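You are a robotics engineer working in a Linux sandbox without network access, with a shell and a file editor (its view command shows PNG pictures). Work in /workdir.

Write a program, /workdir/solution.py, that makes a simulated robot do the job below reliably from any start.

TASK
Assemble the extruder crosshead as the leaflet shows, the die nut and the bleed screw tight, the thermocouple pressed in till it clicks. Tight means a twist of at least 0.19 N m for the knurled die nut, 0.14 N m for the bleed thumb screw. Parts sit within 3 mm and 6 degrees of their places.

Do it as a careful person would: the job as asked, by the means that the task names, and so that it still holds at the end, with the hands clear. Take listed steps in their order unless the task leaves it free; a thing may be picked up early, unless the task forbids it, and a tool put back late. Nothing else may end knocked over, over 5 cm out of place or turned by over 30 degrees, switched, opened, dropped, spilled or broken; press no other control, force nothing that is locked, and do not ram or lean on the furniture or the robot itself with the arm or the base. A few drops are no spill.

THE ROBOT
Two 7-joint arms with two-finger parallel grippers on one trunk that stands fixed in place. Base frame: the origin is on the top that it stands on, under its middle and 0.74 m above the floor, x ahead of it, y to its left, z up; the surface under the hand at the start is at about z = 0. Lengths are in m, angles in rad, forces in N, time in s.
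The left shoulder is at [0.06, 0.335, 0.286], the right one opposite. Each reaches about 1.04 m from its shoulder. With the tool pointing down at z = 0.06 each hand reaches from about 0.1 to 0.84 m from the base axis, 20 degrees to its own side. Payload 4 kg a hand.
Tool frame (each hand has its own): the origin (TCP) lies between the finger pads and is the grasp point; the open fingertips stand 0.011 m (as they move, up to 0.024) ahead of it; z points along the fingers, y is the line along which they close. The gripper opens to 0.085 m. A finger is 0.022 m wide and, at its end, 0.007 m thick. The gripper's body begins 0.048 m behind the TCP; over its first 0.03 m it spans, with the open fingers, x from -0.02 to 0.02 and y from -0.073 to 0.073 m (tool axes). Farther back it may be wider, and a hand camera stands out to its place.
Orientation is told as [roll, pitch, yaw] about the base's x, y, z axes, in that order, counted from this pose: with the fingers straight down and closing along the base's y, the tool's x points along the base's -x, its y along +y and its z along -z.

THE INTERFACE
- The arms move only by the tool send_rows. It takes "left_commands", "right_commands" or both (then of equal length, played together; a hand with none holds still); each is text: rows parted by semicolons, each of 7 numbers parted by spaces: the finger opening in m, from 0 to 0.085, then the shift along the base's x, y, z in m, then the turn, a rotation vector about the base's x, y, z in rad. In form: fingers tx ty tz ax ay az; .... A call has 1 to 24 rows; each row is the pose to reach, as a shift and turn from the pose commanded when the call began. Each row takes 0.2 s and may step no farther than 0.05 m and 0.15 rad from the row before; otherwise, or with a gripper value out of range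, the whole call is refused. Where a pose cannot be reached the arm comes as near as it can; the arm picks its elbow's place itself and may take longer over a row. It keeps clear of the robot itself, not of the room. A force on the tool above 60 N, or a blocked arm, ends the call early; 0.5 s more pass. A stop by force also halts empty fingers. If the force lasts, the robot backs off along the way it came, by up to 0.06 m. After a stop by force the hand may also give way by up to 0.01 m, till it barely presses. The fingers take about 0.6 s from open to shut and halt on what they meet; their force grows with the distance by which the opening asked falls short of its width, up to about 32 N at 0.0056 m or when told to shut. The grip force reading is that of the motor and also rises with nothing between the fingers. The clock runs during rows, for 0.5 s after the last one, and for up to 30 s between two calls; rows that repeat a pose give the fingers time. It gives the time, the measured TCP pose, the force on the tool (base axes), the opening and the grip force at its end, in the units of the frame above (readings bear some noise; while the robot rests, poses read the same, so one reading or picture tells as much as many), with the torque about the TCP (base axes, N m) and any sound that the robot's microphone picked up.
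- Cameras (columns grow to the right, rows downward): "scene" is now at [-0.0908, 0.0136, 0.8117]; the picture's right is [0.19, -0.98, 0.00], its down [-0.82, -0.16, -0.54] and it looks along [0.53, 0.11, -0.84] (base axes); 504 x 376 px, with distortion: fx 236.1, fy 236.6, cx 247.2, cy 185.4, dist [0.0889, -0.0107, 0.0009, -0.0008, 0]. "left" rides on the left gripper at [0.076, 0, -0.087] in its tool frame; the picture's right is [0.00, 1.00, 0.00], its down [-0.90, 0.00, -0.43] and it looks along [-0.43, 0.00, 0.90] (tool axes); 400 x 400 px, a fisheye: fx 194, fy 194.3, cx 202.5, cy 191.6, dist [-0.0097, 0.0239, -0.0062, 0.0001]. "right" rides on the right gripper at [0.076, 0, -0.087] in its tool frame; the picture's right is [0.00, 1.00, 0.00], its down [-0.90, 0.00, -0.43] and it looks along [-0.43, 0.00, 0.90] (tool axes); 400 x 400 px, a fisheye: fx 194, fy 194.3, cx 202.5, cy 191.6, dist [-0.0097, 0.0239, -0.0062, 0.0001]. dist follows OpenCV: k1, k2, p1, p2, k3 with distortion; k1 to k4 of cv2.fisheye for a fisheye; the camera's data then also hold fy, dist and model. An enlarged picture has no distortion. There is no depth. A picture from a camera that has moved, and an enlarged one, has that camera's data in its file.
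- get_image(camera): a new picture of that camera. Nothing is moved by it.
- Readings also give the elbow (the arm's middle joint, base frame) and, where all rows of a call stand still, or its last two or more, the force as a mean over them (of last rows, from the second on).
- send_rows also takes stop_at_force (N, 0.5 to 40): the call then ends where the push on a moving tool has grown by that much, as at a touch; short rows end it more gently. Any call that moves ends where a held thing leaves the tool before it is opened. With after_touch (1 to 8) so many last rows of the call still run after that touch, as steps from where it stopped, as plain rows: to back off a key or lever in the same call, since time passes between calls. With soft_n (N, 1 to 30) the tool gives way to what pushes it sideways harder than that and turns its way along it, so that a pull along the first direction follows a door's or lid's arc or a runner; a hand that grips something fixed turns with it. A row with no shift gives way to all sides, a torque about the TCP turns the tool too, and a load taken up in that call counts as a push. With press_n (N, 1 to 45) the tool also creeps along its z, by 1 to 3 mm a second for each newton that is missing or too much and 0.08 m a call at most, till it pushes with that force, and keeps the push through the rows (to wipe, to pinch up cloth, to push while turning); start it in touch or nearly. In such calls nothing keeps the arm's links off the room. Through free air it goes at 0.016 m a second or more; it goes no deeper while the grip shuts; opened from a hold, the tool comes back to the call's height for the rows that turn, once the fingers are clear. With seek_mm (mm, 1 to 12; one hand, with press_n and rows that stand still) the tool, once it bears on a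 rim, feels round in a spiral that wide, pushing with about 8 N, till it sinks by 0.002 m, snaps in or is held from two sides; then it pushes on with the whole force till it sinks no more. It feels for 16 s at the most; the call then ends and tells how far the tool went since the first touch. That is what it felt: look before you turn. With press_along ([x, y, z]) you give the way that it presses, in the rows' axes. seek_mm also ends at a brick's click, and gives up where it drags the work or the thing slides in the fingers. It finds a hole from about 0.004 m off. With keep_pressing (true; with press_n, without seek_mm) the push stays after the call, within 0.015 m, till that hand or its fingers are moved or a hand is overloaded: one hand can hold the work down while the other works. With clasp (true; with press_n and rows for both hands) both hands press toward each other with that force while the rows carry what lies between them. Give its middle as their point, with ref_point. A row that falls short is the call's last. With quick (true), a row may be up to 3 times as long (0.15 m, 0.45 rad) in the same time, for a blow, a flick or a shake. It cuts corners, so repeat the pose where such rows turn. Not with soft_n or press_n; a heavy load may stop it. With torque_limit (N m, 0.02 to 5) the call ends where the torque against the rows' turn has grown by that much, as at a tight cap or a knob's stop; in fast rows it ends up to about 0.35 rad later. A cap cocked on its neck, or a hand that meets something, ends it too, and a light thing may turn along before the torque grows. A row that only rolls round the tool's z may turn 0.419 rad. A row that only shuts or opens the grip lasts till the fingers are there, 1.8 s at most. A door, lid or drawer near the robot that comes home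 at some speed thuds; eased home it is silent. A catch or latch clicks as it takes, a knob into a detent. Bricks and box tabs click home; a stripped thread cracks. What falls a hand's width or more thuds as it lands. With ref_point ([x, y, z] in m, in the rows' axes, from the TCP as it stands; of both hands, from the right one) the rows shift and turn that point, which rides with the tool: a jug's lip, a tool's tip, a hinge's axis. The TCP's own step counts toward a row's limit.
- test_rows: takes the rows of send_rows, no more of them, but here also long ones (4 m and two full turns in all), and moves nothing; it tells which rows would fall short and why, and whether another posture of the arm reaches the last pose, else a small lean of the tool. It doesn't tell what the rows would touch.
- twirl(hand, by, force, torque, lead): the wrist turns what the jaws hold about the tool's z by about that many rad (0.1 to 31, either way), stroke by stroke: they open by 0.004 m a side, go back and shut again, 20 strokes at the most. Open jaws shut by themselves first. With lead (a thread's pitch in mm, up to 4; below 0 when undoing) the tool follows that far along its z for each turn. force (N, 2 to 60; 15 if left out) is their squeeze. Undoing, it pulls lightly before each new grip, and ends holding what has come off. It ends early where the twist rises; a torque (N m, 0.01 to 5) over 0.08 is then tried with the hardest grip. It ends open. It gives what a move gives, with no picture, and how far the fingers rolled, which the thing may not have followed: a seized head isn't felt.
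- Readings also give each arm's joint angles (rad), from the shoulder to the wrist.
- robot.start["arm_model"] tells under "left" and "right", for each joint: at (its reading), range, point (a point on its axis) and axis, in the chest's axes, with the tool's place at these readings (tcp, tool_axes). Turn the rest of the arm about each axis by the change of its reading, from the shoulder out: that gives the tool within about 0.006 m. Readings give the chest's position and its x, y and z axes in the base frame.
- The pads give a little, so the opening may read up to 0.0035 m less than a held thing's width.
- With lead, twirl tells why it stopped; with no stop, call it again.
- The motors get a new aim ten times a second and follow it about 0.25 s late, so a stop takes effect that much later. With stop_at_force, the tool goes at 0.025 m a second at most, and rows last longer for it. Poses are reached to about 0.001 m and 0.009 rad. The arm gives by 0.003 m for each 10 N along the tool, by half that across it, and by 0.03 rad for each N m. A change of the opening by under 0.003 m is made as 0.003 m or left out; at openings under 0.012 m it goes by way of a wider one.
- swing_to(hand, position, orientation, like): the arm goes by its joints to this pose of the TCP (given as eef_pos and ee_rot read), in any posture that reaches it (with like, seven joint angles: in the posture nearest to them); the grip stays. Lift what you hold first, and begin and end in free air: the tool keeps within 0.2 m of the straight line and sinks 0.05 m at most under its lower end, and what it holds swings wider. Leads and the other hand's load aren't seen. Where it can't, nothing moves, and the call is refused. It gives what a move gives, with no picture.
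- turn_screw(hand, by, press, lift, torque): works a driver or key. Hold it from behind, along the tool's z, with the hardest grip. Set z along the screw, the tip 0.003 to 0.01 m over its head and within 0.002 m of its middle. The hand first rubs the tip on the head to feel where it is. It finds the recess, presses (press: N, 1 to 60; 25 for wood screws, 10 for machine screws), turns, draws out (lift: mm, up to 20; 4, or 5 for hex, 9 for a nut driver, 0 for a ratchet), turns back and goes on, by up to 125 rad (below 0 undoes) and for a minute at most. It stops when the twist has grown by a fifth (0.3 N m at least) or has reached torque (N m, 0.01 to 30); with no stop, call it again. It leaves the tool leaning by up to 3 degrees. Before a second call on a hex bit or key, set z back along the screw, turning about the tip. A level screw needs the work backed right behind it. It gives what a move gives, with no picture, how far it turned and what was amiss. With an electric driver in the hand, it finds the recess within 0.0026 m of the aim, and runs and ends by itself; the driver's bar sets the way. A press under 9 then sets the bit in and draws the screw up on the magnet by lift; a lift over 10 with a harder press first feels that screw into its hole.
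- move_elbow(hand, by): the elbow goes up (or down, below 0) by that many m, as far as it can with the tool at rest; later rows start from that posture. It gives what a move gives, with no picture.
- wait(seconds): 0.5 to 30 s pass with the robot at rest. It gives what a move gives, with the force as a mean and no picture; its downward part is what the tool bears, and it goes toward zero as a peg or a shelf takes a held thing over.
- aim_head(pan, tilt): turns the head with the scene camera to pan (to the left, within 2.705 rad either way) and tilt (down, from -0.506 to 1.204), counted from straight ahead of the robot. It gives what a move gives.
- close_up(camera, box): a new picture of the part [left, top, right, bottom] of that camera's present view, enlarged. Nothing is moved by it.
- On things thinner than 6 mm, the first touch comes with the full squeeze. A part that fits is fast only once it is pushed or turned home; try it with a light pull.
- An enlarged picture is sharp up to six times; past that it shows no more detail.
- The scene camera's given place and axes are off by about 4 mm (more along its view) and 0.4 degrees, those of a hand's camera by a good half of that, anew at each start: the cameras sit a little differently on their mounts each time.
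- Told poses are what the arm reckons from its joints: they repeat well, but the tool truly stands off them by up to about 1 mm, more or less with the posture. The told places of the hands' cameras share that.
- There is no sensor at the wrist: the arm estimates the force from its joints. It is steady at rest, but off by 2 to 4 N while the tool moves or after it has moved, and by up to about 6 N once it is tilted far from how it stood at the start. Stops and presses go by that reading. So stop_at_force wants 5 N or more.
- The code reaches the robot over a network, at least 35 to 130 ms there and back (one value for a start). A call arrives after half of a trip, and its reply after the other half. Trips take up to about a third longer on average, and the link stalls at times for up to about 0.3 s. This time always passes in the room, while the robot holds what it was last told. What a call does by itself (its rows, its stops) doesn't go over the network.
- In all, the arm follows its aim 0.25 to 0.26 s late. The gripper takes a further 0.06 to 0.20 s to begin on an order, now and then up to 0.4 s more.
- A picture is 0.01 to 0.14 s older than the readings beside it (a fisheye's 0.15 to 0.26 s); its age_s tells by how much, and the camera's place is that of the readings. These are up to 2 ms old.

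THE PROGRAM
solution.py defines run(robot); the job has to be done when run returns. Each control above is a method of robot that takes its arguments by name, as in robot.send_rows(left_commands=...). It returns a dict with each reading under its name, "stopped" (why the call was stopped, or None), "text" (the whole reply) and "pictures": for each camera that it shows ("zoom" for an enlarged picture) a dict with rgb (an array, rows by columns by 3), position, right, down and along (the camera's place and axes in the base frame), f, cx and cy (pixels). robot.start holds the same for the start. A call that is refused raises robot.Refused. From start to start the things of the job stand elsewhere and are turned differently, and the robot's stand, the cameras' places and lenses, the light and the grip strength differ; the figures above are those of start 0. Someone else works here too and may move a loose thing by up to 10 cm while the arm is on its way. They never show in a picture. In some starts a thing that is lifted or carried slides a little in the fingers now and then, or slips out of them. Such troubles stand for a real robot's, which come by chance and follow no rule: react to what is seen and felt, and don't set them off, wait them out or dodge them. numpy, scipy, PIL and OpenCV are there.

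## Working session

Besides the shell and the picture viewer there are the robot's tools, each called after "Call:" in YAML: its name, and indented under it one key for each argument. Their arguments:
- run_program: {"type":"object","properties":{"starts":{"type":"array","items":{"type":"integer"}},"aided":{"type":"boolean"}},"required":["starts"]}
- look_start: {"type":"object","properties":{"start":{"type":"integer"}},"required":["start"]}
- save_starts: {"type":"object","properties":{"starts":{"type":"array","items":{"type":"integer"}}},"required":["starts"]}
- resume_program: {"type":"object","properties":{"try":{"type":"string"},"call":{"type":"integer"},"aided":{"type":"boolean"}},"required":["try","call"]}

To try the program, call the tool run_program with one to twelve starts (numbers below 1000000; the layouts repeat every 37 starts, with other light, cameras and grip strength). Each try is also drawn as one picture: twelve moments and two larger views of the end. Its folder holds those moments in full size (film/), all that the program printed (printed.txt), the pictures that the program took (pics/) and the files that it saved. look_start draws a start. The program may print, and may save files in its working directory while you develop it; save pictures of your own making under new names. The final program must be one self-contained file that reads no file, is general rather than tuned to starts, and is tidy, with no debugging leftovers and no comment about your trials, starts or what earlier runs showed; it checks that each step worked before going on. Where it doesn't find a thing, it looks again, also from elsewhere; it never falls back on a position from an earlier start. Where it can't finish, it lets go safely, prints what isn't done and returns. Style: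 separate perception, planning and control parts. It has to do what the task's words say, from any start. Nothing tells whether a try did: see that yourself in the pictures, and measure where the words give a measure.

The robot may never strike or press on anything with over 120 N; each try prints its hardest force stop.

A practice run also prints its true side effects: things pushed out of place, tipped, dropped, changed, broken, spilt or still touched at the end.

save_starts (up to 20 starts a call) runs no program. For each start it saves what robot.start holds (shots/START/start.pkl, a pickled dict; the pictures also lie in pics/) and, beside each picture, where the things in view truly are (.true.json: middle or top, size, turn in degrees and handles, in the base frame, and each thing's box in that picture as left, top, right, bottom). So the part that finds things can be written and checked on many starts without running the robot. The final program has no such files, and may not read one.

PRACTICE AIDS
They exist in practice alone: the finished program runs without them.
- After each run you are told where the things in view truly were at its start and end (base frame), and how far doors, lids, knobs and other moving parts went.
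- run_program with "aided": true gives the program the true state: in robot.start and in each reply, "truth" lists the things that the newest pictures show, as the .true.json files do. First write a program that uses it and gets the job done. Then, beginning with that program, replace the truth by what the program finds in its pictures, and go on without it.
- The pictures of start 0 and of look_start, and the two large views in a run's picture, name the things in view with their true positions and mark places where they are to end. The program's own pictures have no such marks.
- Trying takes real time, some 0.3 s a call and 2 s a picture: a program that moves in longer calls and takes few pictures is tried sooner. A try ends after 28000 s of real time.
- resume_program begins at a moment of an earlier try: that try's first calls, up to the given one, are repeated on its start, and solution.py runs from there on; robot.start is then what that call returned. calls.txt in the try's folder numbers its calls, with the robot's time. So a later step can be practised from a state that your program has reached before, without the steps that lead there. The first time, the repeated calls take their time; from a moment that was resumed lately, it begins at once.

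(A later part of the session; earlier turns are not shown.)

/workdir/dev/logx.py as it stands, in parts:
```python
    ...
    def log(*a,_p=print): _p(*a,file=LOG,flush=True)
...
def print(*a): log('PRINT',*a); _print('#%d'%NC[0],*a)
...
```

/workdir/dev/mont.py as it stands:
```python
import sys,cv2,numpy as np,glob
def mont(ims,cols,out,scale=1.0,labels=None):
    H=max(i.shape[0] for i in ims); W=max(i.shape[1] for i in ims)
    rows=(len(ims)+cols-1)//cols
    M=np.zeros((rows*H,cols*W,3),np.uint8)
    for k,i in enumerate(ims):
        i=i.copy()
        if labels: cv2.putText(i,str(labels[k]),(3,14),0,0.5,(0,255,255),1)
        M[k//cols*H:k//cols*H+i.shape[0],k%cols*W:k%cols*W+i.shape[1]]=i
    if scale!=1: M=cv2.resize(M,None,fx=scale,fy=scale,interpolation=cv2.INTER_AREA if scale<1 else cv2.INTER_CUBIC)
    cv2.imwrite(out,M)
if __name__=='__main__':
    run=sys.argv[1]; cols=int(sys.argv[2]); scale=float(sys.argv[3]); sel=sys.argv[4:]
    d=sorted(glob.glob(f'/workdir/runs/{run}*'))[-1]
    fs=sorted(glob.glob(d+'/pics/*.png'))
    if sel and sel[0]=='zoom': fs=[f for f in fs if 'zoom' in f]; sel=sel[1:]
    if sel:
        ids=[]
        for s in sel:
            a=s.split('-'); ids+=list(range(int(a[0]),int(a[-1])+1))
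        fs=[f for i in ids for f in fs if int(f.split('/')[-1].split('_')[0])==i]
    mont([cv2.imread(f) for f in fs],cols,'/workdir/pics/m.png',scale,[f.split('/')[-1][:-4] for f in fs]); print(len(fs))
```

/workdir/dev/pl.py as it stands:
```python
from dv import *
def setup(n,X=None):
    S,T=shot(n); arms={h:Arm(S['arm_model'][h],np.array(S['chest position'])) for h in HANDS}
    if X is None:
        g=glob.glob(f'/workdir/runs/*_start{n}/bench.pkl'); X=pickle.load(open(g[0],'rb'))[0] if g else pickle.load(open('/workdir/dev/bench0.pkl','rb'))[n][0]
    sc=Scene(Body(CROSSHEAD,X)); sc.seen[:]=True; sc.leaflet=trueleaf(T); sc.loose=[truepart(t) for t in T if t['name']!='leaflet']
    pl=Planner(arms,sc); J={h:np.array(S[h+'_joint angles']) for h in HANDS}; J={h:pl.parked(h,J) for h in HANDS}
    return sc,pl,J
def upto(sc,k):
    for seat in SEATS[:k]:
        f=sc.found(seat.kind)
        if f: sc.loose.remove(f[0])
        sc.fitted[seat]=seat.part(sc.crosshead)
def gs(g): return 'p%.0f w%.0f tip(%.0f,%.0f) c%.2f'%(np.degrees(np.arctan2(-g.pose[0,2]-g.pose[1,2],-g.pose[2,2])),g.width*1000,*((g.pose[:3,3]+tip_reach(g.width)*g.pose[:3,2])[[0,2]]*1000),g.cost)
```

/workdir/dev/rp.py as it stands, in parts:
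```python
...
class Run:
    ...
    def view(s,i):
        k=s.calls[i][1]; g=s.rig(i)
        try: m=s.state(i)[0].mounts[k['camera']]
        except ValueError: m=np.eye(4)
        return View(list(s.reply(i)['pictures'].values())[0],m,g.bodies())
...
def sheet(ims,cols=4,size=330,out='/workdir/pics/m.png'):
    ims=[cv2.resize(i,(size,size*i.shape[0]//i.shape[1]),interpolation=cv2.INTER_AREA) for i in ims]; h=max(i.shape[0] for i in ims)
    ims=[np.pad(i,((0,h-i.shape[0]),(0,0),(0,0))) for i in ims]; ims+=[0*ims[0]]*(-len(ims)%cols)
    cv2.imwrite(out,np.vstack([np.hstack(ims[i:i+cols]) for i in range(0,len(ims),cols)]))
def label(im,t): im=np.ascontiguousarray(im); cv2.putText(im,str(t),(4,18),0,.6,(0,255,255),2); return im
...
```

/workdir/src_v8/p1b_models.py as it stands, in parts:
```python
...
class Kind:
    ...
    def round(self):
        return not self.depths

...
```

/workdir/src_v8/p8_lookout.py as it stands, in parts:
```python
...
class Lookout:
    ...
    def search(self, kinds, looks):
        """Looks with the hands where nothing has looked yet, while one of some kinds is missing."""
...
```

```bash
cd /workdir; grep -v "so far" runs/018_start66/log.txt | awk '/#431 /,/#660 /' | grep -v "^      |" | cut -c1-150 | sed 's/ q \[.*//' | grep "PRINT\|leg\|lower\|measure_seated\|measure_held\|14}\|update\|=====" | head -150; cat src/p4_scene.py | sed -n 150,316p
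```

```text
    measure_seated 0.1s extrusion die [0.1 0.  7.5]/[0.1 0.2 0. ] sup 0.68
    measure_seated 0.1s extrusion die [0.1 0.7 1.4]/[17.1  2.  -0.1] sup 0.94
    measure_seated 0.1s extrusion die [-0.1 -0.2 -1.3]/[ 0.1 -0.1  0. ] sup 0.65
===== thrust ring #437 cpu 133s mem 226MB
    leg 0.3s ring[ 215 -268    5] t0 q2.40 left pitch 0 w36 lvl 4 lean 0 cost 2.6 to seat
    update 3.1s - [] + []
    measure_held 0.2s [-0.7 -0.5 -0.1]/[0.  0.1 0. ] sup 0.96
    measure_held 0.2s [ 0.2 -0.   0.3]/[0. 0. 0.] sup 0.96
    measure_held 0.2s [ 0.2 -0.2  0.2]/[0.2 0.  0. ] sup 0.95
    lower 0.6s thrust ring aside 0.0,0.0 [-0.1 -0.5  9.4]
  #457 960.3 send_rows l {'stop_at_force': 14} [250.8 -60.3 148.5] w35.9 F [ 1.3  0.5 -1. ]
    measure_held 0.8s [-7.3 -0.1 -0.8]/[-0.2 18.2 -0. ] sup 0.94
    lower 0.9s thrust ring aside -1.4,0.4 None
    measure_held 0.2s [-0.   0.2  0. ]/[-0.1  0.   0. ] sup 0.96
    measure_held 0.2s [ 0.1 -0.2  0.1]/[ 0.  0. -0.] sup 0.95
    lower 0.6s thrust ring aside -1.2,0.7 [-0.4 -0.6  5.6]
  #468 975.2 send_rows l {'stop_at_force': 14} [244.9 -57.7 143.8] w34.9 F [-1.   0.  -1.4]
    measure_held 0.7s [-6.1  0.  -4.1]/[-0.4 14.9  0. ] sup 0.98
    lower 0.8s thrust ring aside -1.2,0.7 None
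    measure_held 0.2s [ 0.2 -0.1  0.1]/[-0.2  0.   0. ] sup 0.96
    measure_held 0.2s [-0.   0.1  0. ]/[ 0.2  0.  -0. ] sup 0.97
    lower 0.6s thrust ring aside 1.4,-0.0 [ 2.   0.1 10.7]
  #479 991.7 send_rows l {'stop_at_force': 14} [243.8 -60.1 143.7] w34.9 F [-0.3  0.2 -2. ]
    measure_held 0.2s [-2.7 -0.3  0. ]/[-0.4  0.   0.1] sup 0.67
    measure_held 0.2s [ 0.  -0.1 -0. ]/[-0.1 -0.   0. ] sup 0.67
    lower 0.5s thrust ring aside -1.4,0.0 [ 0.2 -0.   7.7]
  #486 1000.5 send_rows l {'stop_at_force': 14} [239.8 -60.1 140. ] w34.9 F [0.6 2.3 1.1]
    measure_held 0.2s [-0.1  0.2 -0.1]/[ 0.1  0.  -0. ] sup 0.65
    measure_held 0.2s [ 0.  -0.2  0. ]/[-0.5  0.   0.1] sup 0.68
    lower 0.6s thrust ring aside -1.4,0.0 [-0.5 -0.   8.5]
  #493 1009.2 send_rows l {'stop_at_force': 14} [238.6 -59.7 140.2] w34.9 F [1.  1.9 0.1]
    measure_held 0.2s [-0.4  0.1 -0.3]/[-0.  0.  0.] sup 0.70
    measure_held 0.3s [-0.   0.1 -0.1]/[ 0.2  0.  -0. ] sup 0.67
    lower 0.7s thrust ring aside -2.1,0.0 [-0.6  0.7  8. ]
  #500 1018.2 send_rows l {'stop_at_force': 14} [238.4 -59.2 139.7] w34.9 F [1.8 3.1 2.9]
    measure_held 0.3s [-0.   0.3 -0. ]/[ 0.3  0.  -0. ] sup 0.67
    measure_held 0.2s [-0.  0. -0.]/[-0.  0.  0.] sup 0.70
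    lower 0.7s thrust ring aside -2.1,0.0 [-0.4  0.8  7.7]
  #507 1027.2 send_rows l {'stop_at_force': 14} [238.6 -59.4 139.6] w34.9 F [2.  1.2 1.8]
PRINT Fitting the thrust ring: the thrust ring does not go in.
    measure_held 0.3s [0.4 0.1 0.2]/[ 0.2 -0.  -0. ] sup 0.62
    leg 0.5s ring[431 230  18] t90 q1.00 left pitch 60 w36 lvl 11 lean 30 cost 4.2 to seat
    update 2.1s - ['ring[431 230  18] t90 q1.00'] + ['ring[430 228  18] t90 q2.03']
    measure_held 0.3s [ 0.2 -0.   0.3]/[-0.2 -0.   0.1] sup 0.86
    measure_held 0.2s [-0.4 -0.3 -0.2]/[-0.2  0.   0.1] sup 0.77
    measure_held 0.2s [ 0.1 -0.1  0.1]/[-0.2 -0.   0.1] sup 0.69
    lower 0.7s thrust ring aside 0.0,0.0 [ 0.2 -0.1 11.3]
  #537 1082.2 send_rows l {'stop_at_force': 14} [239.2 -64.  149.8] w34.9 F [ 0.7  1.9 -0.5]
    measure_held 0.8s [-6.3 -1.   1.8]/[-0.7 12.9  0.5] sup 0.93
    lower 0.9s thrust ring aside -0.7,-0.2 None
PRINT Fitting the thrust ring: the thrust ring cannot be put down as it sits in the fingers.
    measure_held 0.2s [0.  0.1 0.1]/[-0.1 -0.   0.1] sup 0.88
    leg 1.2s ring[371 -90  18] t90 q1.00 left pitch 90 w36 lvl 6 lean 0 cost 1.6 to ring[371 -90  18] t90 q0.00
    update 1.1s - ['ring[371 -90  18] t90 q1.00'] + ['ring[371 -91  18] t90 q1.99']
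    measure_held 0.2s [-0.3 -0.6 -0.1]/[ 0.  0. -0.] sup 0.94
    measure_held 0.3s [0.4 0.6 0.2]/[ 0.   0.1 -0. ] sup 0.94
    leg 0.9s ring[371 -90  18] t90 q1.00 left pitch 60 w36 lvl 11 lean 30 cost 4.9 to seat
    update 2.1s - ['ring[371 -90  18] t90 q1.00'] + ['ring[372 -91  18] t90 q1.91']
    measure_held 0.2s [-0.   0.   0.1]/[-0. -0.  0.] sup 0.95
    measure_held 0.2s [-0.5 -0.  -0.2]/[-0.1  0.   0.1] sup 0.80
    measure_held 0.3s [-0.2 -0.  -0. ]/[ 0.2 -0.  -0.1] sup 0.89
    lower 0.7s thrust ring aside 0.0,0.0 [-0.8 -0.1 10.7]
  #587 1173.4 send_rows l {'stop_at_force': 14} [256.5 -49.7 148. ] w34.9 F [ 1.7  1.1 -3.5]
    measure_held 0.2s [-1.1  1.  -0.7]/[ 3.1 -0.  -0.1] sup 0.69
    measure_held 0.3s [-0.3 -0.2 -0.2]/[-0.4 -0.1  0.1] sup 0.75
    lower 0.7s thrust ring aside 0.4,0.6 [-0.5 -0.1 10.3]
  #594 1182.1 send_rows l {'stop_at_force': 14} [257.  -48.7 146.5] w34.9 F [ 1.2  1.  -3.8]
    measure_held 0.2s [-4.8 -0.1 -0.8]/[-0.6  0.1  0.3] sup 0.78
    measure_held 0.3s [0.4 0.  0.2]/[-0.2  0.1  0.1] sup 0.82
    lower 0.7s thrust ring aside 1.0,1.9 [ 0.5  1.3 12.2]
  #601 1191.0 send_rows l {'stop_at_force': 14} [257.3 -46.1 142.6] w34.9 F [ 3.6  1.6 -2.2]
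    measure_held 0.2s [0.2 0.1 0.1]/[ 0.5 -0.  -0.3] sup 0.67
    measure_held 0.7s [-0.2  0.3  0.5]/[ 0.6 -7.8 -0.2] sup 0.89
    lower 1.1s thrust ring aside -1.0,-1.9 None
    measure_held 0.2s [0.1 0.1 0. ]/[ 0.1  0.  -0. ] sup 0.87
    measure_held 0.3s [-0.3  0.  -0.2]/[-0.1  0.   0. ] sup 0.89
    lower 0.7s thrust ring aside -1.4,-1.6 [-2.4 -2.3 10.6]
  #614 1207.7 send_rows l {'stop_at_force': 14} [258.5 -51.  143. ] w34.9 F [ 0.8  0.3 -3.2]
    measure_held 0.2s [-2.2 -0.3 -1. ]/[-0.9  0.   0.3] sup 0.82
    measure_held 0.2s [ 0.1 -0.   0.1]/[-0.1  0.   0. ] sup 0.78
    lower 0.6s thrust ring aside -1.5,-0.6 [-1.6 -1.7 11.3]
  #621 1216.5 send_rows l {'stop_at_force': 14} [257.9 -50.  140.8] w34.9 F [ 1.4 -0.9 -0.5]
    measure_held 0.2s [0.2 0.1 0.1]/[ 0.2 -0.  -0.1] sup 0.73
    measure_held 0.2s [ 0. -0. -0.]/[-0. -0.  0.] sup 0.79
    lower 0.6s thrust ring aside -1.5,-0.5 [-3.1 -1.3  9.8]
  #628 1225.2 send_rows l {'stop_at_force': 14} [257.9 -49.1 139. ] w34.9 F [ 2.5 -1.  -2.9]
    measure_held 0.2s [0.1 0.  0. ]/[ 0.1 -0.  -0. ] sup 0.72
    measure_held 0.2s [-0.2  0.  -0.2]/[ 0.1  0.  -0. ] sup 0.80
    lower 0.6s thrust ring aside -1.0,-0.0 [-1.5 -0.6  7. ]
  #635 1234.0 send_rows l {'stop_at_force': 14} [259.1 -49.2 138.1] w34.9 F [2.3 1.9 0.8]
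    measure_held 0.2s [0.1 0.  0. ]/[ 0.1 -0.  -0. ] sup 0.74
    measure_held 0.2s [-0.2  0.  -0.2]/[ 0.1  0.  -0. ] sup 0.79
    lower 0.6s thrust ring aside 1.9,1.1 [ 1.6  0.7 10.9]
  #642 1242.7 send_rows l {'stop_at_force': 14} [262.  -48.1 141.5] w34.9 F [ 2.4  0.5 -1.2]
PRINT Fitting the thrust ring: the thrust ring does not go in.
    measure_held 0.2s [ 1.8 -0.  -0.4]/[-0.2 -0.   0. ] sup 0.88
    leg 1.0s ring[371 -90  18] t90 q1.00 left pitch 60 w36 lvl 11 lean 30 cost 4.7 to seat
    update 2.7s - ['ring[371 -90  18] t90 q1.00'] + ['ring[371 -89  18] t90 q1.95']
            if match.in_sight > 0.7 and match.quality < min(0.25, part.quality / 3):
                self.loose.remove(part)
            elif match.in_sight > 0.8 and view.pixel_size(part.middle) < 0.7 * part.grain:
                self.loose.remove(part)
                renamed.append(match.body)
        self.add_parts(view)
        self.loose += [part for part in renamed if not self.clashes(part)]
        self.seen |= self.clear_in(view)

    def add_parts(self, view):
        """Looks for a part in each blob that nothing known explains."""
        sight = view.pose[:3, 2]
        rays = view.rays(max(1.0, 1.5 * MM / view.pixel_size(view.eye - sight * view.eye[2] / min(sight[2], -0.3))))
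        points = view.eye - rays * view.eye[2] / np.minimum(rays[..., 2:], -0.05)
        patch = Patch(view, view.eye + 0.02 * rays, self.screens())
        strange = (patch.plain < 2) & patch.open & (self.inset(points) > 0.02) & (rays[..., 2] < -GRAZING)
        strange &= view.eye[2] + patch.depths * rays[..., 2] < (np.max(self.levels) + 2) * MM
        for _ in range(30):
            depth = cv2.distanceTransform(np.pad(np.uint8(strange), 1), cv2.DIST_L2, 3)[1:-1, 1:-1]
            seed = np.unravel_index(depth.argmax(), depth.shape)
            if depth[seed] < 2.5:
                return
            part = self.part_on(view, rays[seed])
            explained = part and widened(looks_of(part, view.eye, rays)[1] >= 0, 2)
            if part:
                self.loose.append(part)
            if not (part and (explained & strange).any()):
                blobs = cv2.connectedComponents(np.uint8(strange))[1]
                explained = (blobs == blobs[seed]) & (np.linalg.norm(points - points[seed], axis=2) < 0.05)
            strange &= ~explained

    def matches_on(self, view, ray, kinds, screens):
        """The parts of some kinds that could lie on a sight line, the best match first."""
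        levels = [[part for part in hypotheses(view.eye, ray, kinds, *np.array(level) * MM)
                   if self.supports(part, 0.02)] for level in self.levels]
        return identify(view, levels, screens, lambda part: self.plausible(part, view.robot))

    def part_on(self, view, ray):
        """The part that lies on a sight line, if there is one; a kind that is missing is the likelier."""
        matches = self.matches_on(view, ray, KINDS, self.screens())
        matches.sort(key=lambda match: -match.score * (1 if self.surplus(match.body.kind) < 0 else 0.75))
        for match in matches[:2]:
            least = 0.35 if self.surplus(match.body.kind) < 0 else 0.6
            if match.quality > least and match.score > 100 and not self.clashes(match.body):
                part = replace(match.body, grain=view.pixel_size(match.body.middle), quality=match.quality)
                return part if match.in_sight > (0.5 if match.quality > 1.5 else 0.6) else None
        return None

    def clear_in(self, view):
        """For each cell, whether a part on it would stand clear in a view."""
        spots = self.places()[:, None] + np.array([0.002, 0.03, 0.065])[:, None] * EZ
        clear = plainly_shows(view, spots).all(1)
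        for body, level in product((*view.robot, *self.bulky(), self.crosshead), range(3)):
            spot = spots[clear, level]
            clear[clear] = ~body.hides(view.eye + 1.15 * (spot - view.eye) if body.shape.printed else spot, view.eye)
        return clear

    def measure(self, view, part):
        """A loose part fitted to its edges in a close view, and the share of them that was found.
        It counts as lying in another rest if that suits its colours and shows more of its edges."""
        others = self.things(part)
        same = refined(view, part, others, 12, 8 * MM)
        rivals = [match.body for match in self.matches_on(view, unit(part.middle - view.eye), [part.kind], others)
                  if match.score > 0.65 * same.score and angle_between(match.body.axis, part.axis) > 0.3]
        fits = [measure_resting(view, guess, others) for guess in (part, same.body, *rivals)]
        merits = [evidence(view, fit[0], others) * (1.1 if k < 2 else 1) for k, fit in enumerate(fits)]
        found, support = fits[np.argmax(merits)]
        found = replace(found, grain=min(part.grain, view.pixel_size(part.middle)), quality=part.quality)
        if self.sunk(found, others) < -2 * MM:
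            return found, support
        leaning = fit_body(view, found, others, (3 * MM,) * 3 + (0.25,) * 3, (3, 3, 2, 2, 1.5, 1, 1, 0.5, 0.3))
        return leaning if leaning[1] > support + 0.12 else (found, support)

    def sighted(self, view, part):
        """A loose part as it is found again, and measured, in a hand's view of its surroundings."""
        self.update(view)
        found = min((found for found in self.loose if found.kind is part.kind), default=None,
                    key=lambda found: level_distance(found.middle, part.middle))
        if not found or level_distance(found.middle, part.middle) > 0.04:
            raise Trouble(f"the {part.kind.name} is no longer where it was")
        return self.sharpened(view, found)

    def sharpened(self, view, part):
        """A loose part, which from now on counts as lying where its edges show it, if they do."""
        measured, support = self.measure(view, part)
        return self.exchange(part, measured if support > 0.3 else part)

    def seated(self, view, seat, least=0.35):
        """The part at a seat and its height over home, if a close view shows at least this share of its edges."""
        others = [part for place, part in self.fitted.items() if place is not seat]
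        crosshead = measure_crosshead(view, self.crosshead, [seat.part(self.crosshead), *others])
        home = seat.part(crosshead)
        part, support = measure_seated(view, home, [crosshead, *others], (seat.clear + 3) * MM)
        return (part, (part.pose - home.pose)[2, 3]) if support > least else (None, np.inf)


def measure_resting(view, part, screens):
    """A part that stands or lies freely, fitted to its edges, and the share of them that was found."""
    sway = 0.003 if abs(part.axis[2]) > 0.999 else 0.03
    return fit_body(view, part, screens, (3 * MM, 3 * MM, 0.5 * MM, sway, sway, 0.1))


def likeliest(view, body, screens, poses, reluctance=0):
    """A body at whichever of some nearby poses suits a view's edges best; with some reluctance, those
    that are farther off count for less."""
    agreement = Outline(view, body, screens, 0).agreement(poses, 0.6 * MM)
    distances = np.linalg.norm((poses - body.pose)[:, :3, 3], axis=1)
    return body.moved(poses[(agreement - reluctance * agreement.max() * distances).argmax()])


def slides(axes, reach):
    """A grid of shifts along two axes."""
    return np.array(list(product(np.arange(-reach, reach, 0.7 * MM), repeat=2))) @ axes.T


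def measure_held(view, part, tool, width, screens):
    """A held part fitted to its edges, and the share of them that was found. It counts as having slid
    or turned between the pads only if that fits clearly better. Edges next to the pads are too dark to use."""
    screens = [*screens, Body(hand_shape(round(width / MM) - 4), tool)]
    pads = placed(tool, (tip_reach(width) - 6 * MM) * EZ)

    def fitted(guess, play, sway):
        spread = (play, 0.7 * MM, play, 0.03, sway, 0.015)
        return fit_body(view, guess, screens, spread, about=frame(guess.middle, tool[:3, :3]))

    def slid(guess, sway):
        poses = shifted(guess.pose, slides(tool[:3, [0, 2]], 14 * MM))
        return fitted(likeliest(view, guess, screens, poses, 20), 1.5 * MM, sway)

    def turns(axis, degrees):
        return (part.moved(turned(part.pose, turn(axis, angle), pads)) for angle in np.radians(degrees))

    askew = max((fitted(guess, 0.5 * MM, 0.004) for guess in turns(tool[:3, 0], (-3, 3))), key=lambda fit: fit[1])
    kept, moved = fitted(part, 0.5 * MM, 0.004), slid(part, 0.004)
    kept = askew if askew[1] > kept[1] + 0.05 else kept
    doubt = 0.06 + 0.24 * min(np.linalg.norm(moved[0].middle - part.middle) / (5 * MM), 1) ** 2
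    best = moved if moved[1] > kept[1] + doubt else kept
    if best[1] > 0.6:
        return best
    swings = turns(tool[:3, 1], range(-60, 61, 6) if part.kind.weight > 1.5 else range(-18, 19, 6))
    hung = max((slid(guess, 0.06) for guess in swings), key=lambda fit: evidence(view, fit[0], screens))
    return hung if hung[1] > 0.67 and evidence(view, hung[0], screens) > 2 * evidence(view, best[0], screens) else best


def measure_crosshead(view, crosshead, screens):
    """The crosshead as it appears from one posture of the arm, whose readings are a little off."""
    guess = likeliest(view, crosshead, screens, shifted(crosshead.pose, slides(view.pose[:3, :2], 7 * MM)), 15)
    return fit_body(view, guess, screens, (MM, MM, MM, 0.002, 0.002, 0.004), (2, 1, 0.5))[0]


def measure_seated(view, part, screens, highest):
    """A part fitted to its edges anywhere between its seat and some height over it, and the share of
    them that was found. It counts as standing high, or cocked, only if that fits clearly better."""
    rises = np.arange(0, highest, 0.7 * MM)[:, None] * EZ

    def fitted(poses, play, sway):
        guess = likeliest(view, part, screens, poses)
        return fit_body(view, guess, screens, (play, play, 2 * MM, sway, sway, 0.01), (1.5, 1, 0.5, 0.3), guess.pose)

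    home, high = (fitted(shifted(part.pose, shifts), 0.4 * MM, 0.015) for shifts in (rises[:1], rises))
    best = high if high[1] > home[1] + 0.05 else home
    if best[1] > 0.65:
        return best
    tilts = (turn((np.cos(way), np.sin(way), 0), angle) @ part.pose[:3, :3]
             for way in np.radians(range(0, 360, 20)) for angle in (0.12, 0.18, 0.24, 0.3))
    cocked = fitted(np.concatenate([frame(part.pose[:3, 3] + rises[::2], axes) for axes in tilts]), 1.5 * MM, 0.05)
    return cocked if cocked[1] > max(best[1] + 0.2, 0.6) else best
```

```bash
cd /workdir; sed -n 100,150p src/p4_scene.py; cat > dev/t104.py <<'E'
import glob,re,sys,collections
rows=collections.defaultdict(list)
for f in sorted(glob.glob('/workdir/runs/01[68]_start*/log.txt')):
    L=[l for l in open(f) if not l.startswith('      |')]
    for i,l in enumerate(L):
        m=re.match(r'\s+lower \S+ (.*) aside (\S+) \[(.*)\]',l)
        if not m: continue
        h=float(m.group(3).split()[-1]); z0=float(re.search(r'\[(.*?)\] w',L[i-1]).group(1).split()[-1])
        h2=None; j=i+1
        if "'stop_at_force': 14" in L[j]: h2=round(h+float(re.search(r'\[(.*?)\] w',L[j]).group(1).split()[-1])-z0,1); j+=1
        w0=float(re.search(r' w(\S+)',L[i-1]).group(1)); mm=re.search(r' w(\S+)',L[j]); rel=mm and float(mm.group(1))>w0+3
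        s=next((x for x in L[j:j+6] if 'measure_seated' in x),'')
        rows[m.group(1)].append((f.split('/')[3],h,h2,rel,' '.join(s.split('[',1)[-1].split()) if rel else ''))
for k,v in rows.items():
    ok=[x[1] for x in v if x[2] is None]
    print(k,len(v),'plain',len(ok),'range',min(ok),max(ok), sorted(ok)[len(ok)//2])
    for x in v:
        if x[2] is not None and (x[3] or k not in('thrust ring',)) and k not in ('bleed screw','die nut'): print('    ',x)
E
python3 dev/t104.py
```

```text
    def supports(self, part, slack):
        """Whether there is something to bear a part, or a hole to stand in, within some distance."""
        if part.lowest < part.floor - MM:
            holes = placed(self.rack.pose, np.array(RACK_HOLES) * MM)
            return min(level_distance(hole, part.middle) for hole in holes) < slack + 6 * MM
        under = np.array([(*part.middle[:2], part.floor - MM)])
        return not part.floor or Obstacles([self.crosshead, self.rack]).distance(under, slack)[0] < slack

    def barred(self):
        """Bodies that fill the spaces where no loose part gets to."""
        return [self.wall, *([Body(BEHIND_LEAFLET, self.leaflet.pose)] if self.leaflet else [])]

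    def plausible(self, part, robot):
        """Whether a part could rest where it is, given the robot's bodies."""
        if sum(part.resembles(mistake, 0.015) for mistake in self.mistaken) > 1:
            return False
        solid = [] if part.lowest < part.floor - MM else self.fixed()
        return (self.supports(part, 3 * MM) and self.sunk(part, [*solid, *self.barred()]) < 7 * MM
                and self.sunk(part, robot) < 10 * MM)

    def found(self, kind):
        """The loose parts that are the likeliest to be of a kind."""
        parts = sorted((part for part in self.loose if part.kind is kind), key=lambda part: -part.quality)
        return parts[:kind.count - [seat.kind for seat in self.fitted].count(kind)]

    def surplus(self, kind):
        """How many more parts of a kind seem to be there than the job has."""
        return [thing.kind for thing in (*self.loose, *self.fitted)].count(kind) - kind.count

    def missing(self):
        return [kind for kind in KINDS if self.surplus(kind) < 0]

    def forget_doubtful(self):
        """Forgets the parts among which one must be mistaken."""
        self.loose = [part for part in self.loose if self.surplus(part.kind) <= 0]

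    def disown(self, part, mistaken=True):
        """Forgets a part that could not be taken; one that was twice mistaken is not believed in again."""
        self.loose.remove(part)
        self.mistaken += [part] * bool(mistaken)

    def exchange(self, old, new):
        self.loose = [new if part is old else part for part in self.loose]
        return new

    def update(self, view):
        """Checks the known parts against an enlarged picture, and adds those that it newly shows."""
        renamed = []
        for part in [part for part in self.loose if plainly_shows(view, part.middle)]:
            match = refined(view, part, self.screens(part), 0, 8 * MM)
            if match.in_sight > 0.7 and match.quality < min(0.25, part.quality / 3):
cartridge heater 94 plain 91 range -1.8 1.2 0.0
     ('016_start20', 37.9, 37.0, False, '')
     ('018_start37', 40.0, 38.6, False, '')
     ('018_start37', 38.5, 0.1, True, '-0. 0.1 2.1]/[-0.3 -0.1 0. ] sup 0.94')
screen slide 24 plain 20 range -0.9 0.8 -0.1
     ('016_start20', 37.6, -0.9, True, '0.1 -0. -1.1]/[ 0.2 0.2 -0.1] sup 0.81')
     ('016_start25', 5.0, 5.0, True, '0. 0. -1.6]/[-0.1 0.2 0. ] sup 0.74')
     ('018_start116', 4.3, 4.3, True, '0.1 -0. -0.9]/[0.2 0.8 0.1] sup 0.68')
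     ('018_start55', 39.2, 39.1, False, '')
thermocouple 32 plain 19 range -0.6 1.8 0.8
     ('016_start20', 17.7, 17.1, False, '')
     ('018_start39', 17.8, 17.6, False, '')
     ('018_start39', 18.0, 17.9, False, '')
     ('018_start39', 17.8, 17.6, False, '')
     ('018_start39', 17.8, 17.7, False, '')
     ('018_start39', 17.7, 17.6, False, '')
     ('018_start39', 18.0, 18.2, False, '')
     ('018_start39', 18.5, 18.4, False, '')
     ('018_start39', 18.4, 18.3, False, '')
     ('018_start39', 18.3, 18.3, False, '')
     ('018_start39', 17.7, 2.0, True, '-0.1 -0. 0.6]/[ 0. -0.2 0. ] sup 0.97')
     ('018_start54', 15.4, 2.8, True, '0.1 -0.1 0.6]/[ 0.2 0.2 -0. ] sup 0.91')
     ('018_start87', 16.1, 0.9, True, '-0.1 -0. 1.2]/[ 0. -0.2 -0. ] sup 0.81')
bleed screw 29 plain 22 range 7.0 9.7 8.2
flow cartridge 22 plain 22 range -1.1 0.3 -0.3
guide tip 22 plain 22 range -1.0 0.6 -0.1
die cup 22 plain 21 range -1.7 -0.4 -0.9
     ('018_start55', 3.3, 2.7, True, '0.1 -0.1 -1.1]/[0.1 0.1 0. ] sup 0.94')
extrusion die 24 plain 21 range -1.3 2.0 -0.4
     ('018_start54', 5.2, 3.4, False, '')
     ('018_start54', 5.2, 5.0, False, '')
     ('018_start66', 4.4, 2.5, True, '0.1 -0. 3. ]/[0. 0.1 0. ] sup 0.66')
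thrust ring 37 plain 21 range -1.1 0.8 -0.5
die nut 21 plain 21 range 7.2 8.3 7.7
```

```bash
cd /workdir; grep -v "so far" runs/018_start39/log.txt | awk '/===== thermo/,/===== bleed/' | grep -v "^      |" | cut -c1-170 | sed 's/ q \[.*//' | grep "PRINT\|leg\|lower\|measure\|14}\|update\|=====\|close_up" | head -130
```

```text
===== thermocouple #178 cpu 80s mem 201MB
    leg 2.1s ther[112 -32   8] t92 q2.15 right pitch 75 w16 lvl 21 lean 18 cost 2.3 to ther[389  50   8] t92 q0.00
  #181 close_up {'camera': 'right', 'box': [67, 7, 334, 274]}
    update 5.1s - [] + []
    measure 0.2s ther[113 -31   8] t93 q2.15 [-0.1  0.5  1.4]/[-0.2  0.1 -0. ] sup 0.68
  #184 close_up {'camera': 'right', 'box': [148, 118, 257, 227]}
    measure 0.3s ther[112 -32   8] t92 q2.15 [ 0.4 -0.9 -0.6]/[-0.6 -0.5 -0. ] sup 0.77
  #188 close_up {'camera': 'right', 'box': [106, 131, 296, 320]}
    measure_held 0.2s [-0.3 -0.1 -0.1]/[0.2 0.  0.2] sup 0.84
  #192 close_up {'camera': 'right', 'box': [106, 131, 295, 320]}
    measure_held 0.2s [ 0.2 -0.1  0.3]/[-0. -0. -0.] sup 0.82
    leg 0.4s ther[389  49   8] t92 q1.00 right pitch 60 w14 lvl 37 lean 33 cost 4.4 to seat
  #199 close_up {'camera': 'right', 'box': [69, 0, 335, 267]}
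    update 3.9s - ['ther[389  49   8] t92 q1.00'] + ['ther[392  51   8] t92 q1.79']
    measure 0.2s ther[389  53   8] t93 q1.79 [-0.2  1.1  3.2]/[0.9 0.2 0. ] sup 0.78
  #202 close_up {'camera': 'right', 'box': [148, 120, 254, 227]}
    measure 0.3s ther[392  52   8] t92 q1.79 [ 0.4 -0.3 -2.5]/[ 0.4 -0.4  0. ] sup 0.74
  #206 close_up {'camera': 'right', 'box': [117, 144, 286, 313]}
    measure_held 0.2s [0.3 0.8 0.2]/[ 3. -0. -0.] sup 0.76
  #210 close_up {'camera': 'right', 'box': [115, 144, 284, 313]}
    measure_held 0.2s [-0.3  1.  -0.1]/[2.9 0.  0. ] sup 0.76
    measure_crosshead 0.1s [ 0.1 -0.1 -0.1]/[-0. -0.  0.]
  #212 close_up {'camera': 'right', 'box': [114, 144, 283, 313]}
    measure_held 0.2s [-0.3  0.1 -0.2]/[0.2 0.  0.1] sup 0.81
    measure_crosshead 0.1s [ 0.1  0.  -0.4]/[-0. -0. -0.]
    lower 0.6s thermocouple aside 0.0,0.0 [ 0.7 -0.  17.8]
  #214 377.3 send_rows r {'stop_at_force': 14} [265.2  -8.6 110.5] w13.7 F [-0.1 -1.   2.6]
  #217 close_up {'camera': 'right', 'box': [114, 144, 283, 314]}
    measure_held 0.3s [ 0.2 -0.6  0.1]/[-0.6 -0.  -0.3] sup 0.80
    measure_crosshead 0.1s [ 0.2 -0.1 -0.2]/[-0. -0.  0.]
  #219 close_up {'camera': 'right', 'box': [114, 144, 283, 313]}
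    measure_held 0.2s [0.2 0.3 0.1]/[-0.  -0.  -0.1] sup 0.75
    measure_crosshead 0.1s [ 0.1  0.  -0.4]/[-0. -0.  0.]
    lower 0.8s thermocouple aside -0.9,1.1 [-0.7  1.4 18. ]
  #221 386.1 send_rows r {'stop_at_force': 14} [263.4  -8.1 110.5] w13.7 F [-0.8  0.2  3.9]
  #224 close_up {'camera': 'right', 'box': [114, 144, 283, 313]}
    measure_held 0.2s [ 0.3 -0.3  0.2]/[-0.3 -0.  -0.2] sup 0.71
    measure_crosshead 0.1s [ 0.1 -0.2 -0.2]/[-0. -0.  0.]
  #226 close_up {'camera': 'right', 'box': [114, 144, 283, 313]}
    measure_held 0.2s [-0.   0.4  0. ]/[0.1 0.  0. ] sup 0.79
    measure_crosshead 0.1s [ 0.1 -0.  -0.4]/[-0. -0.  0.]
    lower 0.7s thermocouple aside -0.5,-0.5 [-1.6 -0.5 17.8]
  #228 394.8 send_rows r {'stop_at_force': 14} [263.9 -10.2 110. ] w13.7 F [ 0.2 -0.1  3.5]
  #231 close_up {'camera': 'right', 'box': [114, 144, 284, 313]}
    measure_held 0.2s [0.3 0.7 0.2]/[ 2.8 -0.  -0.1] sup 0.62
    measure_crosshead 0.1s [ 0.1 -0.4 -0.2]/[-0. -0.  0.]
  #233 close_up {'camera': 'right', 'box': [113, 143, 282, 313]}
    measure_held 0.2s [0.2 0.5 0.1]/[ 0.6 -0.   0.2] sup 0.68
    measure_crosshead 0.1s [-0.1 -0.  -0.3]/[-0. -0.  0.]
    lower 0.7s thermocouple aside 0.9,-1.1 [ 0.9 -0.7 17.8]
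  #235 403.5 send_rows r {'stop_at_force': 14} [265.6 -10.6 109.9] w13.7 F [-0.5 -0.6  2.6]
  #239 close_up {'camera': 'right', 'box': [113, 143, 282, 312]}
    measure_held 0.8s [-0.1 -0.1 -0.1]/[ 0. -0. -0.] sup 0.58
    measure_crosshead 0.1s [ 0.3 -0.  -0.1]/[-0. -0. -0.]
  #241 close_up {'camera': 'right', 'box': [113, 143, 282, 313]}
    measure_held 0.2s [-0.   0.3  0. ]/[ 0.4 -0.   0.2] sup 0.60
    measure_crosshead 0.1s [-0.1  0.1 -0.5]/[-0. -0.  0.]
    lower 1.4s thermocouple aside -1.6,-0.1 [-0.8 -0.3 17.7]
  #243 414.7 send_rows r {'stop_at_force': 14} [270.9  -1.3 109.8] w13.7 F [ 0.9 -1.   3. ]
  #246 close_up {'camera': 'right', 'box': [113, 143, 282, 313]}
    measure_held 1.0s [-0.1  0.4 -0. ]/[ 0.4 -0.   0.1] sup 0.57
    measure_crosshead 0.1s [-0.  -0.1 -0.2]/[-0. -0.  0.]
  #248 close_up {'camera': 'right', 'box': [113, 143, 282, 313]}
    measure_held 0.1s [ 0.1  0.1 -1.1]/[ 0.2 -0.   0.1] sup 0.65
    measure_crosshead 0.1s [ 0.1  0.  -0.6]/[-0.  -0.   0.1]
    lower 1.3s thermocouple aside -1.6,-0.1 [-2.2  0.2 18. ]
  #250 424.0 send_rows r {'stop_at_force': 14} [268.6  -1.  109.7] w13.7 F [ 0.9 -0.5  2.7]
  #253 close_up {'camera': 'right', 'box': [112, 144, 283, 314]}
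    measure_held 0.2s [0.3 0.9 0.1]/[ 3.1 -0.   0. ] sup 0.60
    measure_crosshead 0.1s [ 0.2 -0.2 -0.1]/[-0. -0. -0.]
  #255 close_up {'camera': 'right', 'box': [111, 143, 281, 314]}
    measure_held 0.1s [ 0.1 -0.1 -0. ]/[0. 0. 0.] sup 0.61
    measure_crosshead 0.1s [ 0.3 -0.2 -0.5]/[-0.  -0.   0.1]
    lower 0.6s thermocouple aside 1.9,-0.8 [ 2.  -1.4 18.5]
  #257 432.6 send_rows r {'stop_at_force': 14} [272.4  -2.5 109.6] w13.7 F [-0.3 -0.8  3.5]
  #260 close_up {'camera': 'right', 'box': [111, 143, 281, 314]}
    measure_held 0.1s [-0.2 -0.2 -0.2]/[-0.2  0.  -0. ] sup 0.66
    measure_crosshead 0.1s [ 0.4  0.1 -0.2]/[-0. -0. -0.]
  #262 close_up {'camera': 'right', 'box': [111, 143, 281, 314]}
    measure_held 0.2s [0.2 0.1 0.1]/[ 0.2 -0.   0. ] sup 0.64
    measure_crosshead 0.1s [ 0.2 -0.1 -0.5]/[-0.  -0.   0.1]
    lower 0.6s thermocouple aside 2.2,-0.3 [ 1.8 -0.4 18.4]
  #264 441.2 send_rows r {'stop_at_force': 14} [271.9  -2.2 109.5] w13.7 F [ 0.5 -1.2  2.8]
  #267 close_up {'camera': 'right', 'box': [111, 143, 281, 314]}
    measure_held 0.9s [ 0. -0. -0.]/[ 0. -0.  0.] sup 0.60
    measure_crosshead 0.2s [ 0.3 -0.2 -0.1]/[-0. -0. -0.]
  #269 close_up {'camera': 'right', 'box': [110, 143, 281, 314]}
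    measure_held 0.2s [ 0.   0.3 -0. ]/[ 0.2 -0.   0.1] sup 0.63
    measure_crosshead 0.1s [ 0.1 -0.1 -0.4]/[-0. -0.  0.]
    lower 1.5s thermocouple aside -2.5,1.2 [-3.4  1.2 18.3]
  #271 450.7 send_rows r {'stop_at_force': 14} [266.6  -0.6 109.5] w13.7 F [ 0.7 -0.5  3.2]
PRINT Fitting the thermocouple: the thermocouple does not go in.
  #276 close_up {'camera': 'right', 'box': [111, 143, 281, 314]}
    measure_held 0.2s [-0.  -0.5 -0. ]/[-0.6 -0.  -0.3] sup 0.63
    leg 0.7s ther[390  50   8] t92 q1.00 right pitch 60 w14 lvl 37 lean 33 cost 5.2 to seat
  #283 close_up {'camera': 'right', 'box': [68, 0, 335, 267]}
    update 5.6s - ['ther[390  50   8] t92 q1.00'] + ['ther[393  47   8] t92 q1.84']
    measure 0.2s ther[393  49   8] t93 q1.84 [-0.1  0.2  1.9]/[1.2 0.1 0.1] sup 0.62
  #287 close_up {'camera': 'right', 'box': [148, 121, 255, 228]}
    measure 0.3s ther[394  50   8] t93 q1.84 [ 0.  -0.8  0.4]/[ 0.1 -0.   0. ] sup 0.76
  #291 close_up {'camera': 'right', 'box': [117, 144, 286, 313]}
    measure_held 0.2s [ 0.  -0.7  0. ]/[-0.6 -0.  -0.2] sup 0.76
  #295 close_up {'camera': 'right', 'box': [116, 144, 286, 313]}
    measure_held 0.2s [-0.2  0.2 -0. ]/[0.3 0.  0.1] sup 0.82
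    measure_crosshead 0.1s [ 0.3 -0.  -0.1]/[-0. -0.  0.]
  #297 close_up {'camera': 'right', 'box': [116, 144, 285, 313]}
    measure_held 0.2s [0.1 0.1 0.1]/[0. 0. 0.] sup 0.85
    measure_crosshead 0.1s [ 0.   0.1 -0.6]/[-0. -0. -0.]
    lower 0.7s thermocouple aside 0.0,0.0 [-0.3  0.7 17.7]
  #299 506.8 send_rows r {'stop_at_force': 14} [260.8 -11.3  94.6] w13.9 F [-0.6 -1.8  5.6]
  #302 close_up {'camera': 'right', 'box': [126, 166, 278, 318]}
    measure_crosshead 0.1s [ 0.2 -0.1 -0.2]/[-0. -0.  0.]
    measure_seated 0.1s thermocouple [-0.1 -0.   0.6]/[ 0.  -0.2  0. ] sup 0.97
  #305 close_up {'camera': 'right', 'box': [141, 106, 263, 229]}
    measure_crosshead 0.1s [ 0.2 -0.3 -0.5]/[-0.1 -0.1  0.1]
    measure_seated 0.1s thermocouple [-0.2  0.1  1.1]/[-0.1 -0.3 -0. ] sup 0.90
===== bleed screw #309 cpu 111s mem 208MB
```

```bash
cd /workdir/dev; export OMP_NUM_THREADS=1 OPENBLAS_NUM_THREADS=1; grep -n "def overlay" -A22 dv.py; cat t92.py | head -50; ls *.pkl; cat > t105.py <<'E'
from rp import *
r=Run('018_start39')
for i in (206,210,212,217,231,253,269,295,297):
    print(i,[t for t in r.calls[i][2].get('truth',[]) if 'thermo' in t['name']])
sheet([label(r.view(i).rgb[...,::-1],i) for i in (206,210,212,231,253,297)],3,440)
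E
python3 t105.py
```

```text
17:def overlay(view,bodies,screens=(),scale=1,gamma=0.7,crop=None):
18-    im=(255*(view.rgb[...,::-1]/255.)**gamma).astype(np.uint8); im=cv2.resize(im,None,fx=scale,fy=scale,interpolation=cv2.INTER_CUBIC); allp=[]
19-    for b in bodies:
20-        o=Outline(view,b,screens,0); off,w=o.matches()
21-        for p,f,k in zip(o.pixels,off,w):
22-            q=(p+0.5)*scale-0.5; allp.append(q); cv2.circle(im,(int(q[0]*16),int(q[1]*16)),12,(0,255,0) if abs(f)<1.3 and k>0.2 else (0,0,255),-1,cv2.LINE_AA,4)
23-    if crop and allp:
24-        a=np.array(allp); lo=np.maximum(a.min(0)-15,0).astype(int); hi=(a.max(0)+15).astype(int); im=im[lo[1]:hi[1],lo[0]:hi[0]]; k=crop/max(im.shape[:2]); im=cv2.resize(im,None,fx=k,fy=k,interpolation=cv2.INTER_AREA)
25-    return im
26-def rectify(v,o,u,w,ur,vr,s=8,grid=5,gamma=0.7):
27-    U,V=np.meshgrid(np.arange(ur[0]*s,ur[1]*s)/s,np.arange(vr[1]*s,vr[0]*s,-1)/s)
28-    X=np.array(o)+(U[...,None]*np.array(u)+V[...,None]*np.array(w))/1000
29-    im=cv2.remap(np.ascontiguousarray(v.rgb[...,::-1]),v.project(X).astype(np.float32),None,cv2.INTER_CUBIC)
30-    im=(255*(im/255.)**gamma).astype(np.uint8); ov=im.copy()
31-    if grid:
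32-      for a in range(-(-ur[0]//grid)*grid,ur[1],grid):
33-        x=int((a-ur[0])*s); cv2.line(ov,(x,0),(x,9999),(255,255,0),1)
34-        if a%(2*grid)==0: [cv2.putText(i,str(a),(x-6,im.shape[0]-4),0,0.4,(0,0,255),1) for i in (im,ov)]
35-      for a in range(-(-vr[0]//grid)*grid,vr[1],grid):
36-        y=int((vr[1]-a)*s); cv2.line(ov,(0,y),(9999,y),(255,255,0),1)
37-        if a%(2*grid)==0: [cv2.putText(i,str(a),(2,y+4),0,0.4,(0,0,255),1) for i in (im,ov)]
38-    return cv2.addWeighted(im,0.75,ov,0.25,0)
39-def dimfit(make,par,free,items,reaches,pose_spread,cams=0):
from t72 import *
CAL=pickle.load(open('cal.pkl','rb')); H2=pickle.load(open('holds2.pkl','rb'))
def chain_of(c):
    X=Body(CROSSHEAD,CAL[c['name']][0]); grip=[None]
    for s in c['steps']:
        K=KINDS[s['kind']]; tool=s['tool']; M=CAL[c['name']][1][s['h']]; pic={**s['pic'],'rgb':np.ascontiguousarray(cv2.imread(s['file'])[...,::-1])}
        v=View(pic,M,[Body(hand_shape(round(s['w']/MM)),tool)]); p=Part(K.shape,tool@inverse(s['grip'] if grip[0] is None else grip[0]),K)
        if grip[0] is None: p=p.moved(shifted(p.pose,placed(v.pose@inverse(v.told@s['old']),p.middle)-p.middle))
        yield s,v,p,tool,[X,*(SEATS[k].part(X) for k in s['fitted'])],grip
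def find(name,i): return next(c for c in H2 if c['name'].endswith(name) and any(s['i']==i for s in c['steps']))
def pdv(tool,a,b): d=inverse(tool)@b.pose@inverse(a.pose)@tool; return '%s/%s'%(((b.middle-a.middle)@tool[:3,:3]*1000).round(1),np.degrees(Rotation.from_matrix(d[:3,:3]).as_rotvec()).round(1))
if __name__=='__main__':
  ims=[]
  for name,i in (('015_start88',438),('015_start16',188),('015_start65',191)):
    for s,v,p,tool,scr,grip in chain_of(find(name,i)):
        scr2=[*scr,Body(hand_shape(round(s['w']/MM)-4),tool)]
        fitted=lambda g,play,sway,reaches=(2,1.5,1,.5,.3): fit_body(v,g,scr2,(play,.7*MM,play,.03,sway,.015),reaches,about=frame(g.middle,tool[:3,:3]))
        slid=lambda g,sway: fitted(likeliest(v,g,scr2,shifted(g.pose,slides(tool[:3,[0,2]],14*MM)),6),3*MM,sway)
        pads=placed(tool,(tip_reach(s['w'])-6*MM)*EZ)
        C={'kept':fitted(p,.5*MM,.004),'moved':slid(p,.004),'swayed':fitted(p,1*MM,.1,(4,3,2,1.5,1,.5,.3))}
        C['hung']=max((slid(p.moved(turned(p.pose,turn(tool[:3,1],a),pads)),.06) for a in np.radians(range(-18,19,6))),key=lambda f:evidence(v,f[0],scr2))
        print(name,s['i'],s['true'] and s['true']['tilt'],*['\n   %s %s sup %.2f ev %.0f tilt %.0f'%(k,pdv(tool,p,f[0]),f[1],evidence(v,f[0],scr2),np.degrees(np.arccos(f[0].axis[2]))) for k,f in C.items()])
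        q,sup=measure_held(v,p,tool,s['w'],scr)
        if s['i'] in (436,185,187): ims+=[overlay(v,[C[k][0]],scr2,4,crop=400) for k in ('kept','moved','hung')]
        if name.endswith('16'): q=C['hung'][0]
        grip[0]=inverse(q.pose)@tool
  h=max(i.shape[0] for i in ims); cv2.imwrite('/workdir/pics/m.png',np.hstack([np.pad(i,((0,h-i.shape[0]),(0,0),(0,0))) for i in ims]))
bench0.pkl
cal.pkl
held.pkl
holds2.pkl
m9.pkl
meas.pkl
routes.pkl
routes_idx.pkl
swings.pkl
t61.pkl
xh2.pkl
xviews.pkl
206 [{'name': 'yellow thermocouple', 'centre': [0.391, 0.052, 0.108], 'size': [0.016, 0.016, 0.052], 'yaw': 57.0, 'tilt': 93, 'foot_top_z': [0.098, 0.119]}]
210 [{'name': 'yellow thermocouple', 'centre': [0.25, 0.01, 0.127], 'size': [0.016, 0.016, 0.052], 'yaw': -33.0, 'tilt': 2, 'foot_top_z': [0.1, 0.153]}]
212 [{'name': 'yellow thermocouple', 'centre': [0.249, 0.01, 0.095], 'size': [0.016, 0.016, 0.052], 'yaw': -33.0, 'tilt': 3, 'foot_top_z': [0.068, 0.122]}]
217 [{'name': 'yellow thermocouple', 'centre': [0.25, 0.01, 0.127], 'size': [0.016, 0.016, 0.052], 'yaw': -36.0, 'tilt': 3, 'foot_top_z': [0.1, 0.153]}]
231 [{'name': 'yellow thermocouple', 'centre': [0.252, 0.007, 0.127], 'size': [0.016, 0.016, 0.052], 'yaw': -35.0, 'tilt': 7, 'foot_top_z': [0.1, 0.154]}]
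253 [{'name': 'yellow thermocouple', 'centre': [0.252, 0.008, 0.126], 'size': [0.016, 0.016, 0.052], 'yaw': -9.0, 'tilt': 10, 'foot_top_z': [0.099, 0.154]}]
269 [{'name': 'yellow thermocouple', 'centre': [0.25, 0.01, 0.095], 'size': [0.016, 0.016, 0.052], 'yaw': -12.0, 'tilt': 10, 'foot_top_z': [0.067, 0.122]}]
295 [{'name': 'yellow thermocouple', 'centre': [0.25, 0.009, 0.126], 'size': [0.016, 0.016, 0.052], 'yaw': -29.0, 'tilt': 1, 'foot_top_z': [0.1, 0.152]}]
297 [{'name': 'yellow thermocouple', 'centre': [0.25, 0.008, 0.096], 'size': [0.016, 0.016, 0.052], 'yaw': -29.0, 'tilt': 1, 'foot_top_z': [0.07, 0.122]}]
```

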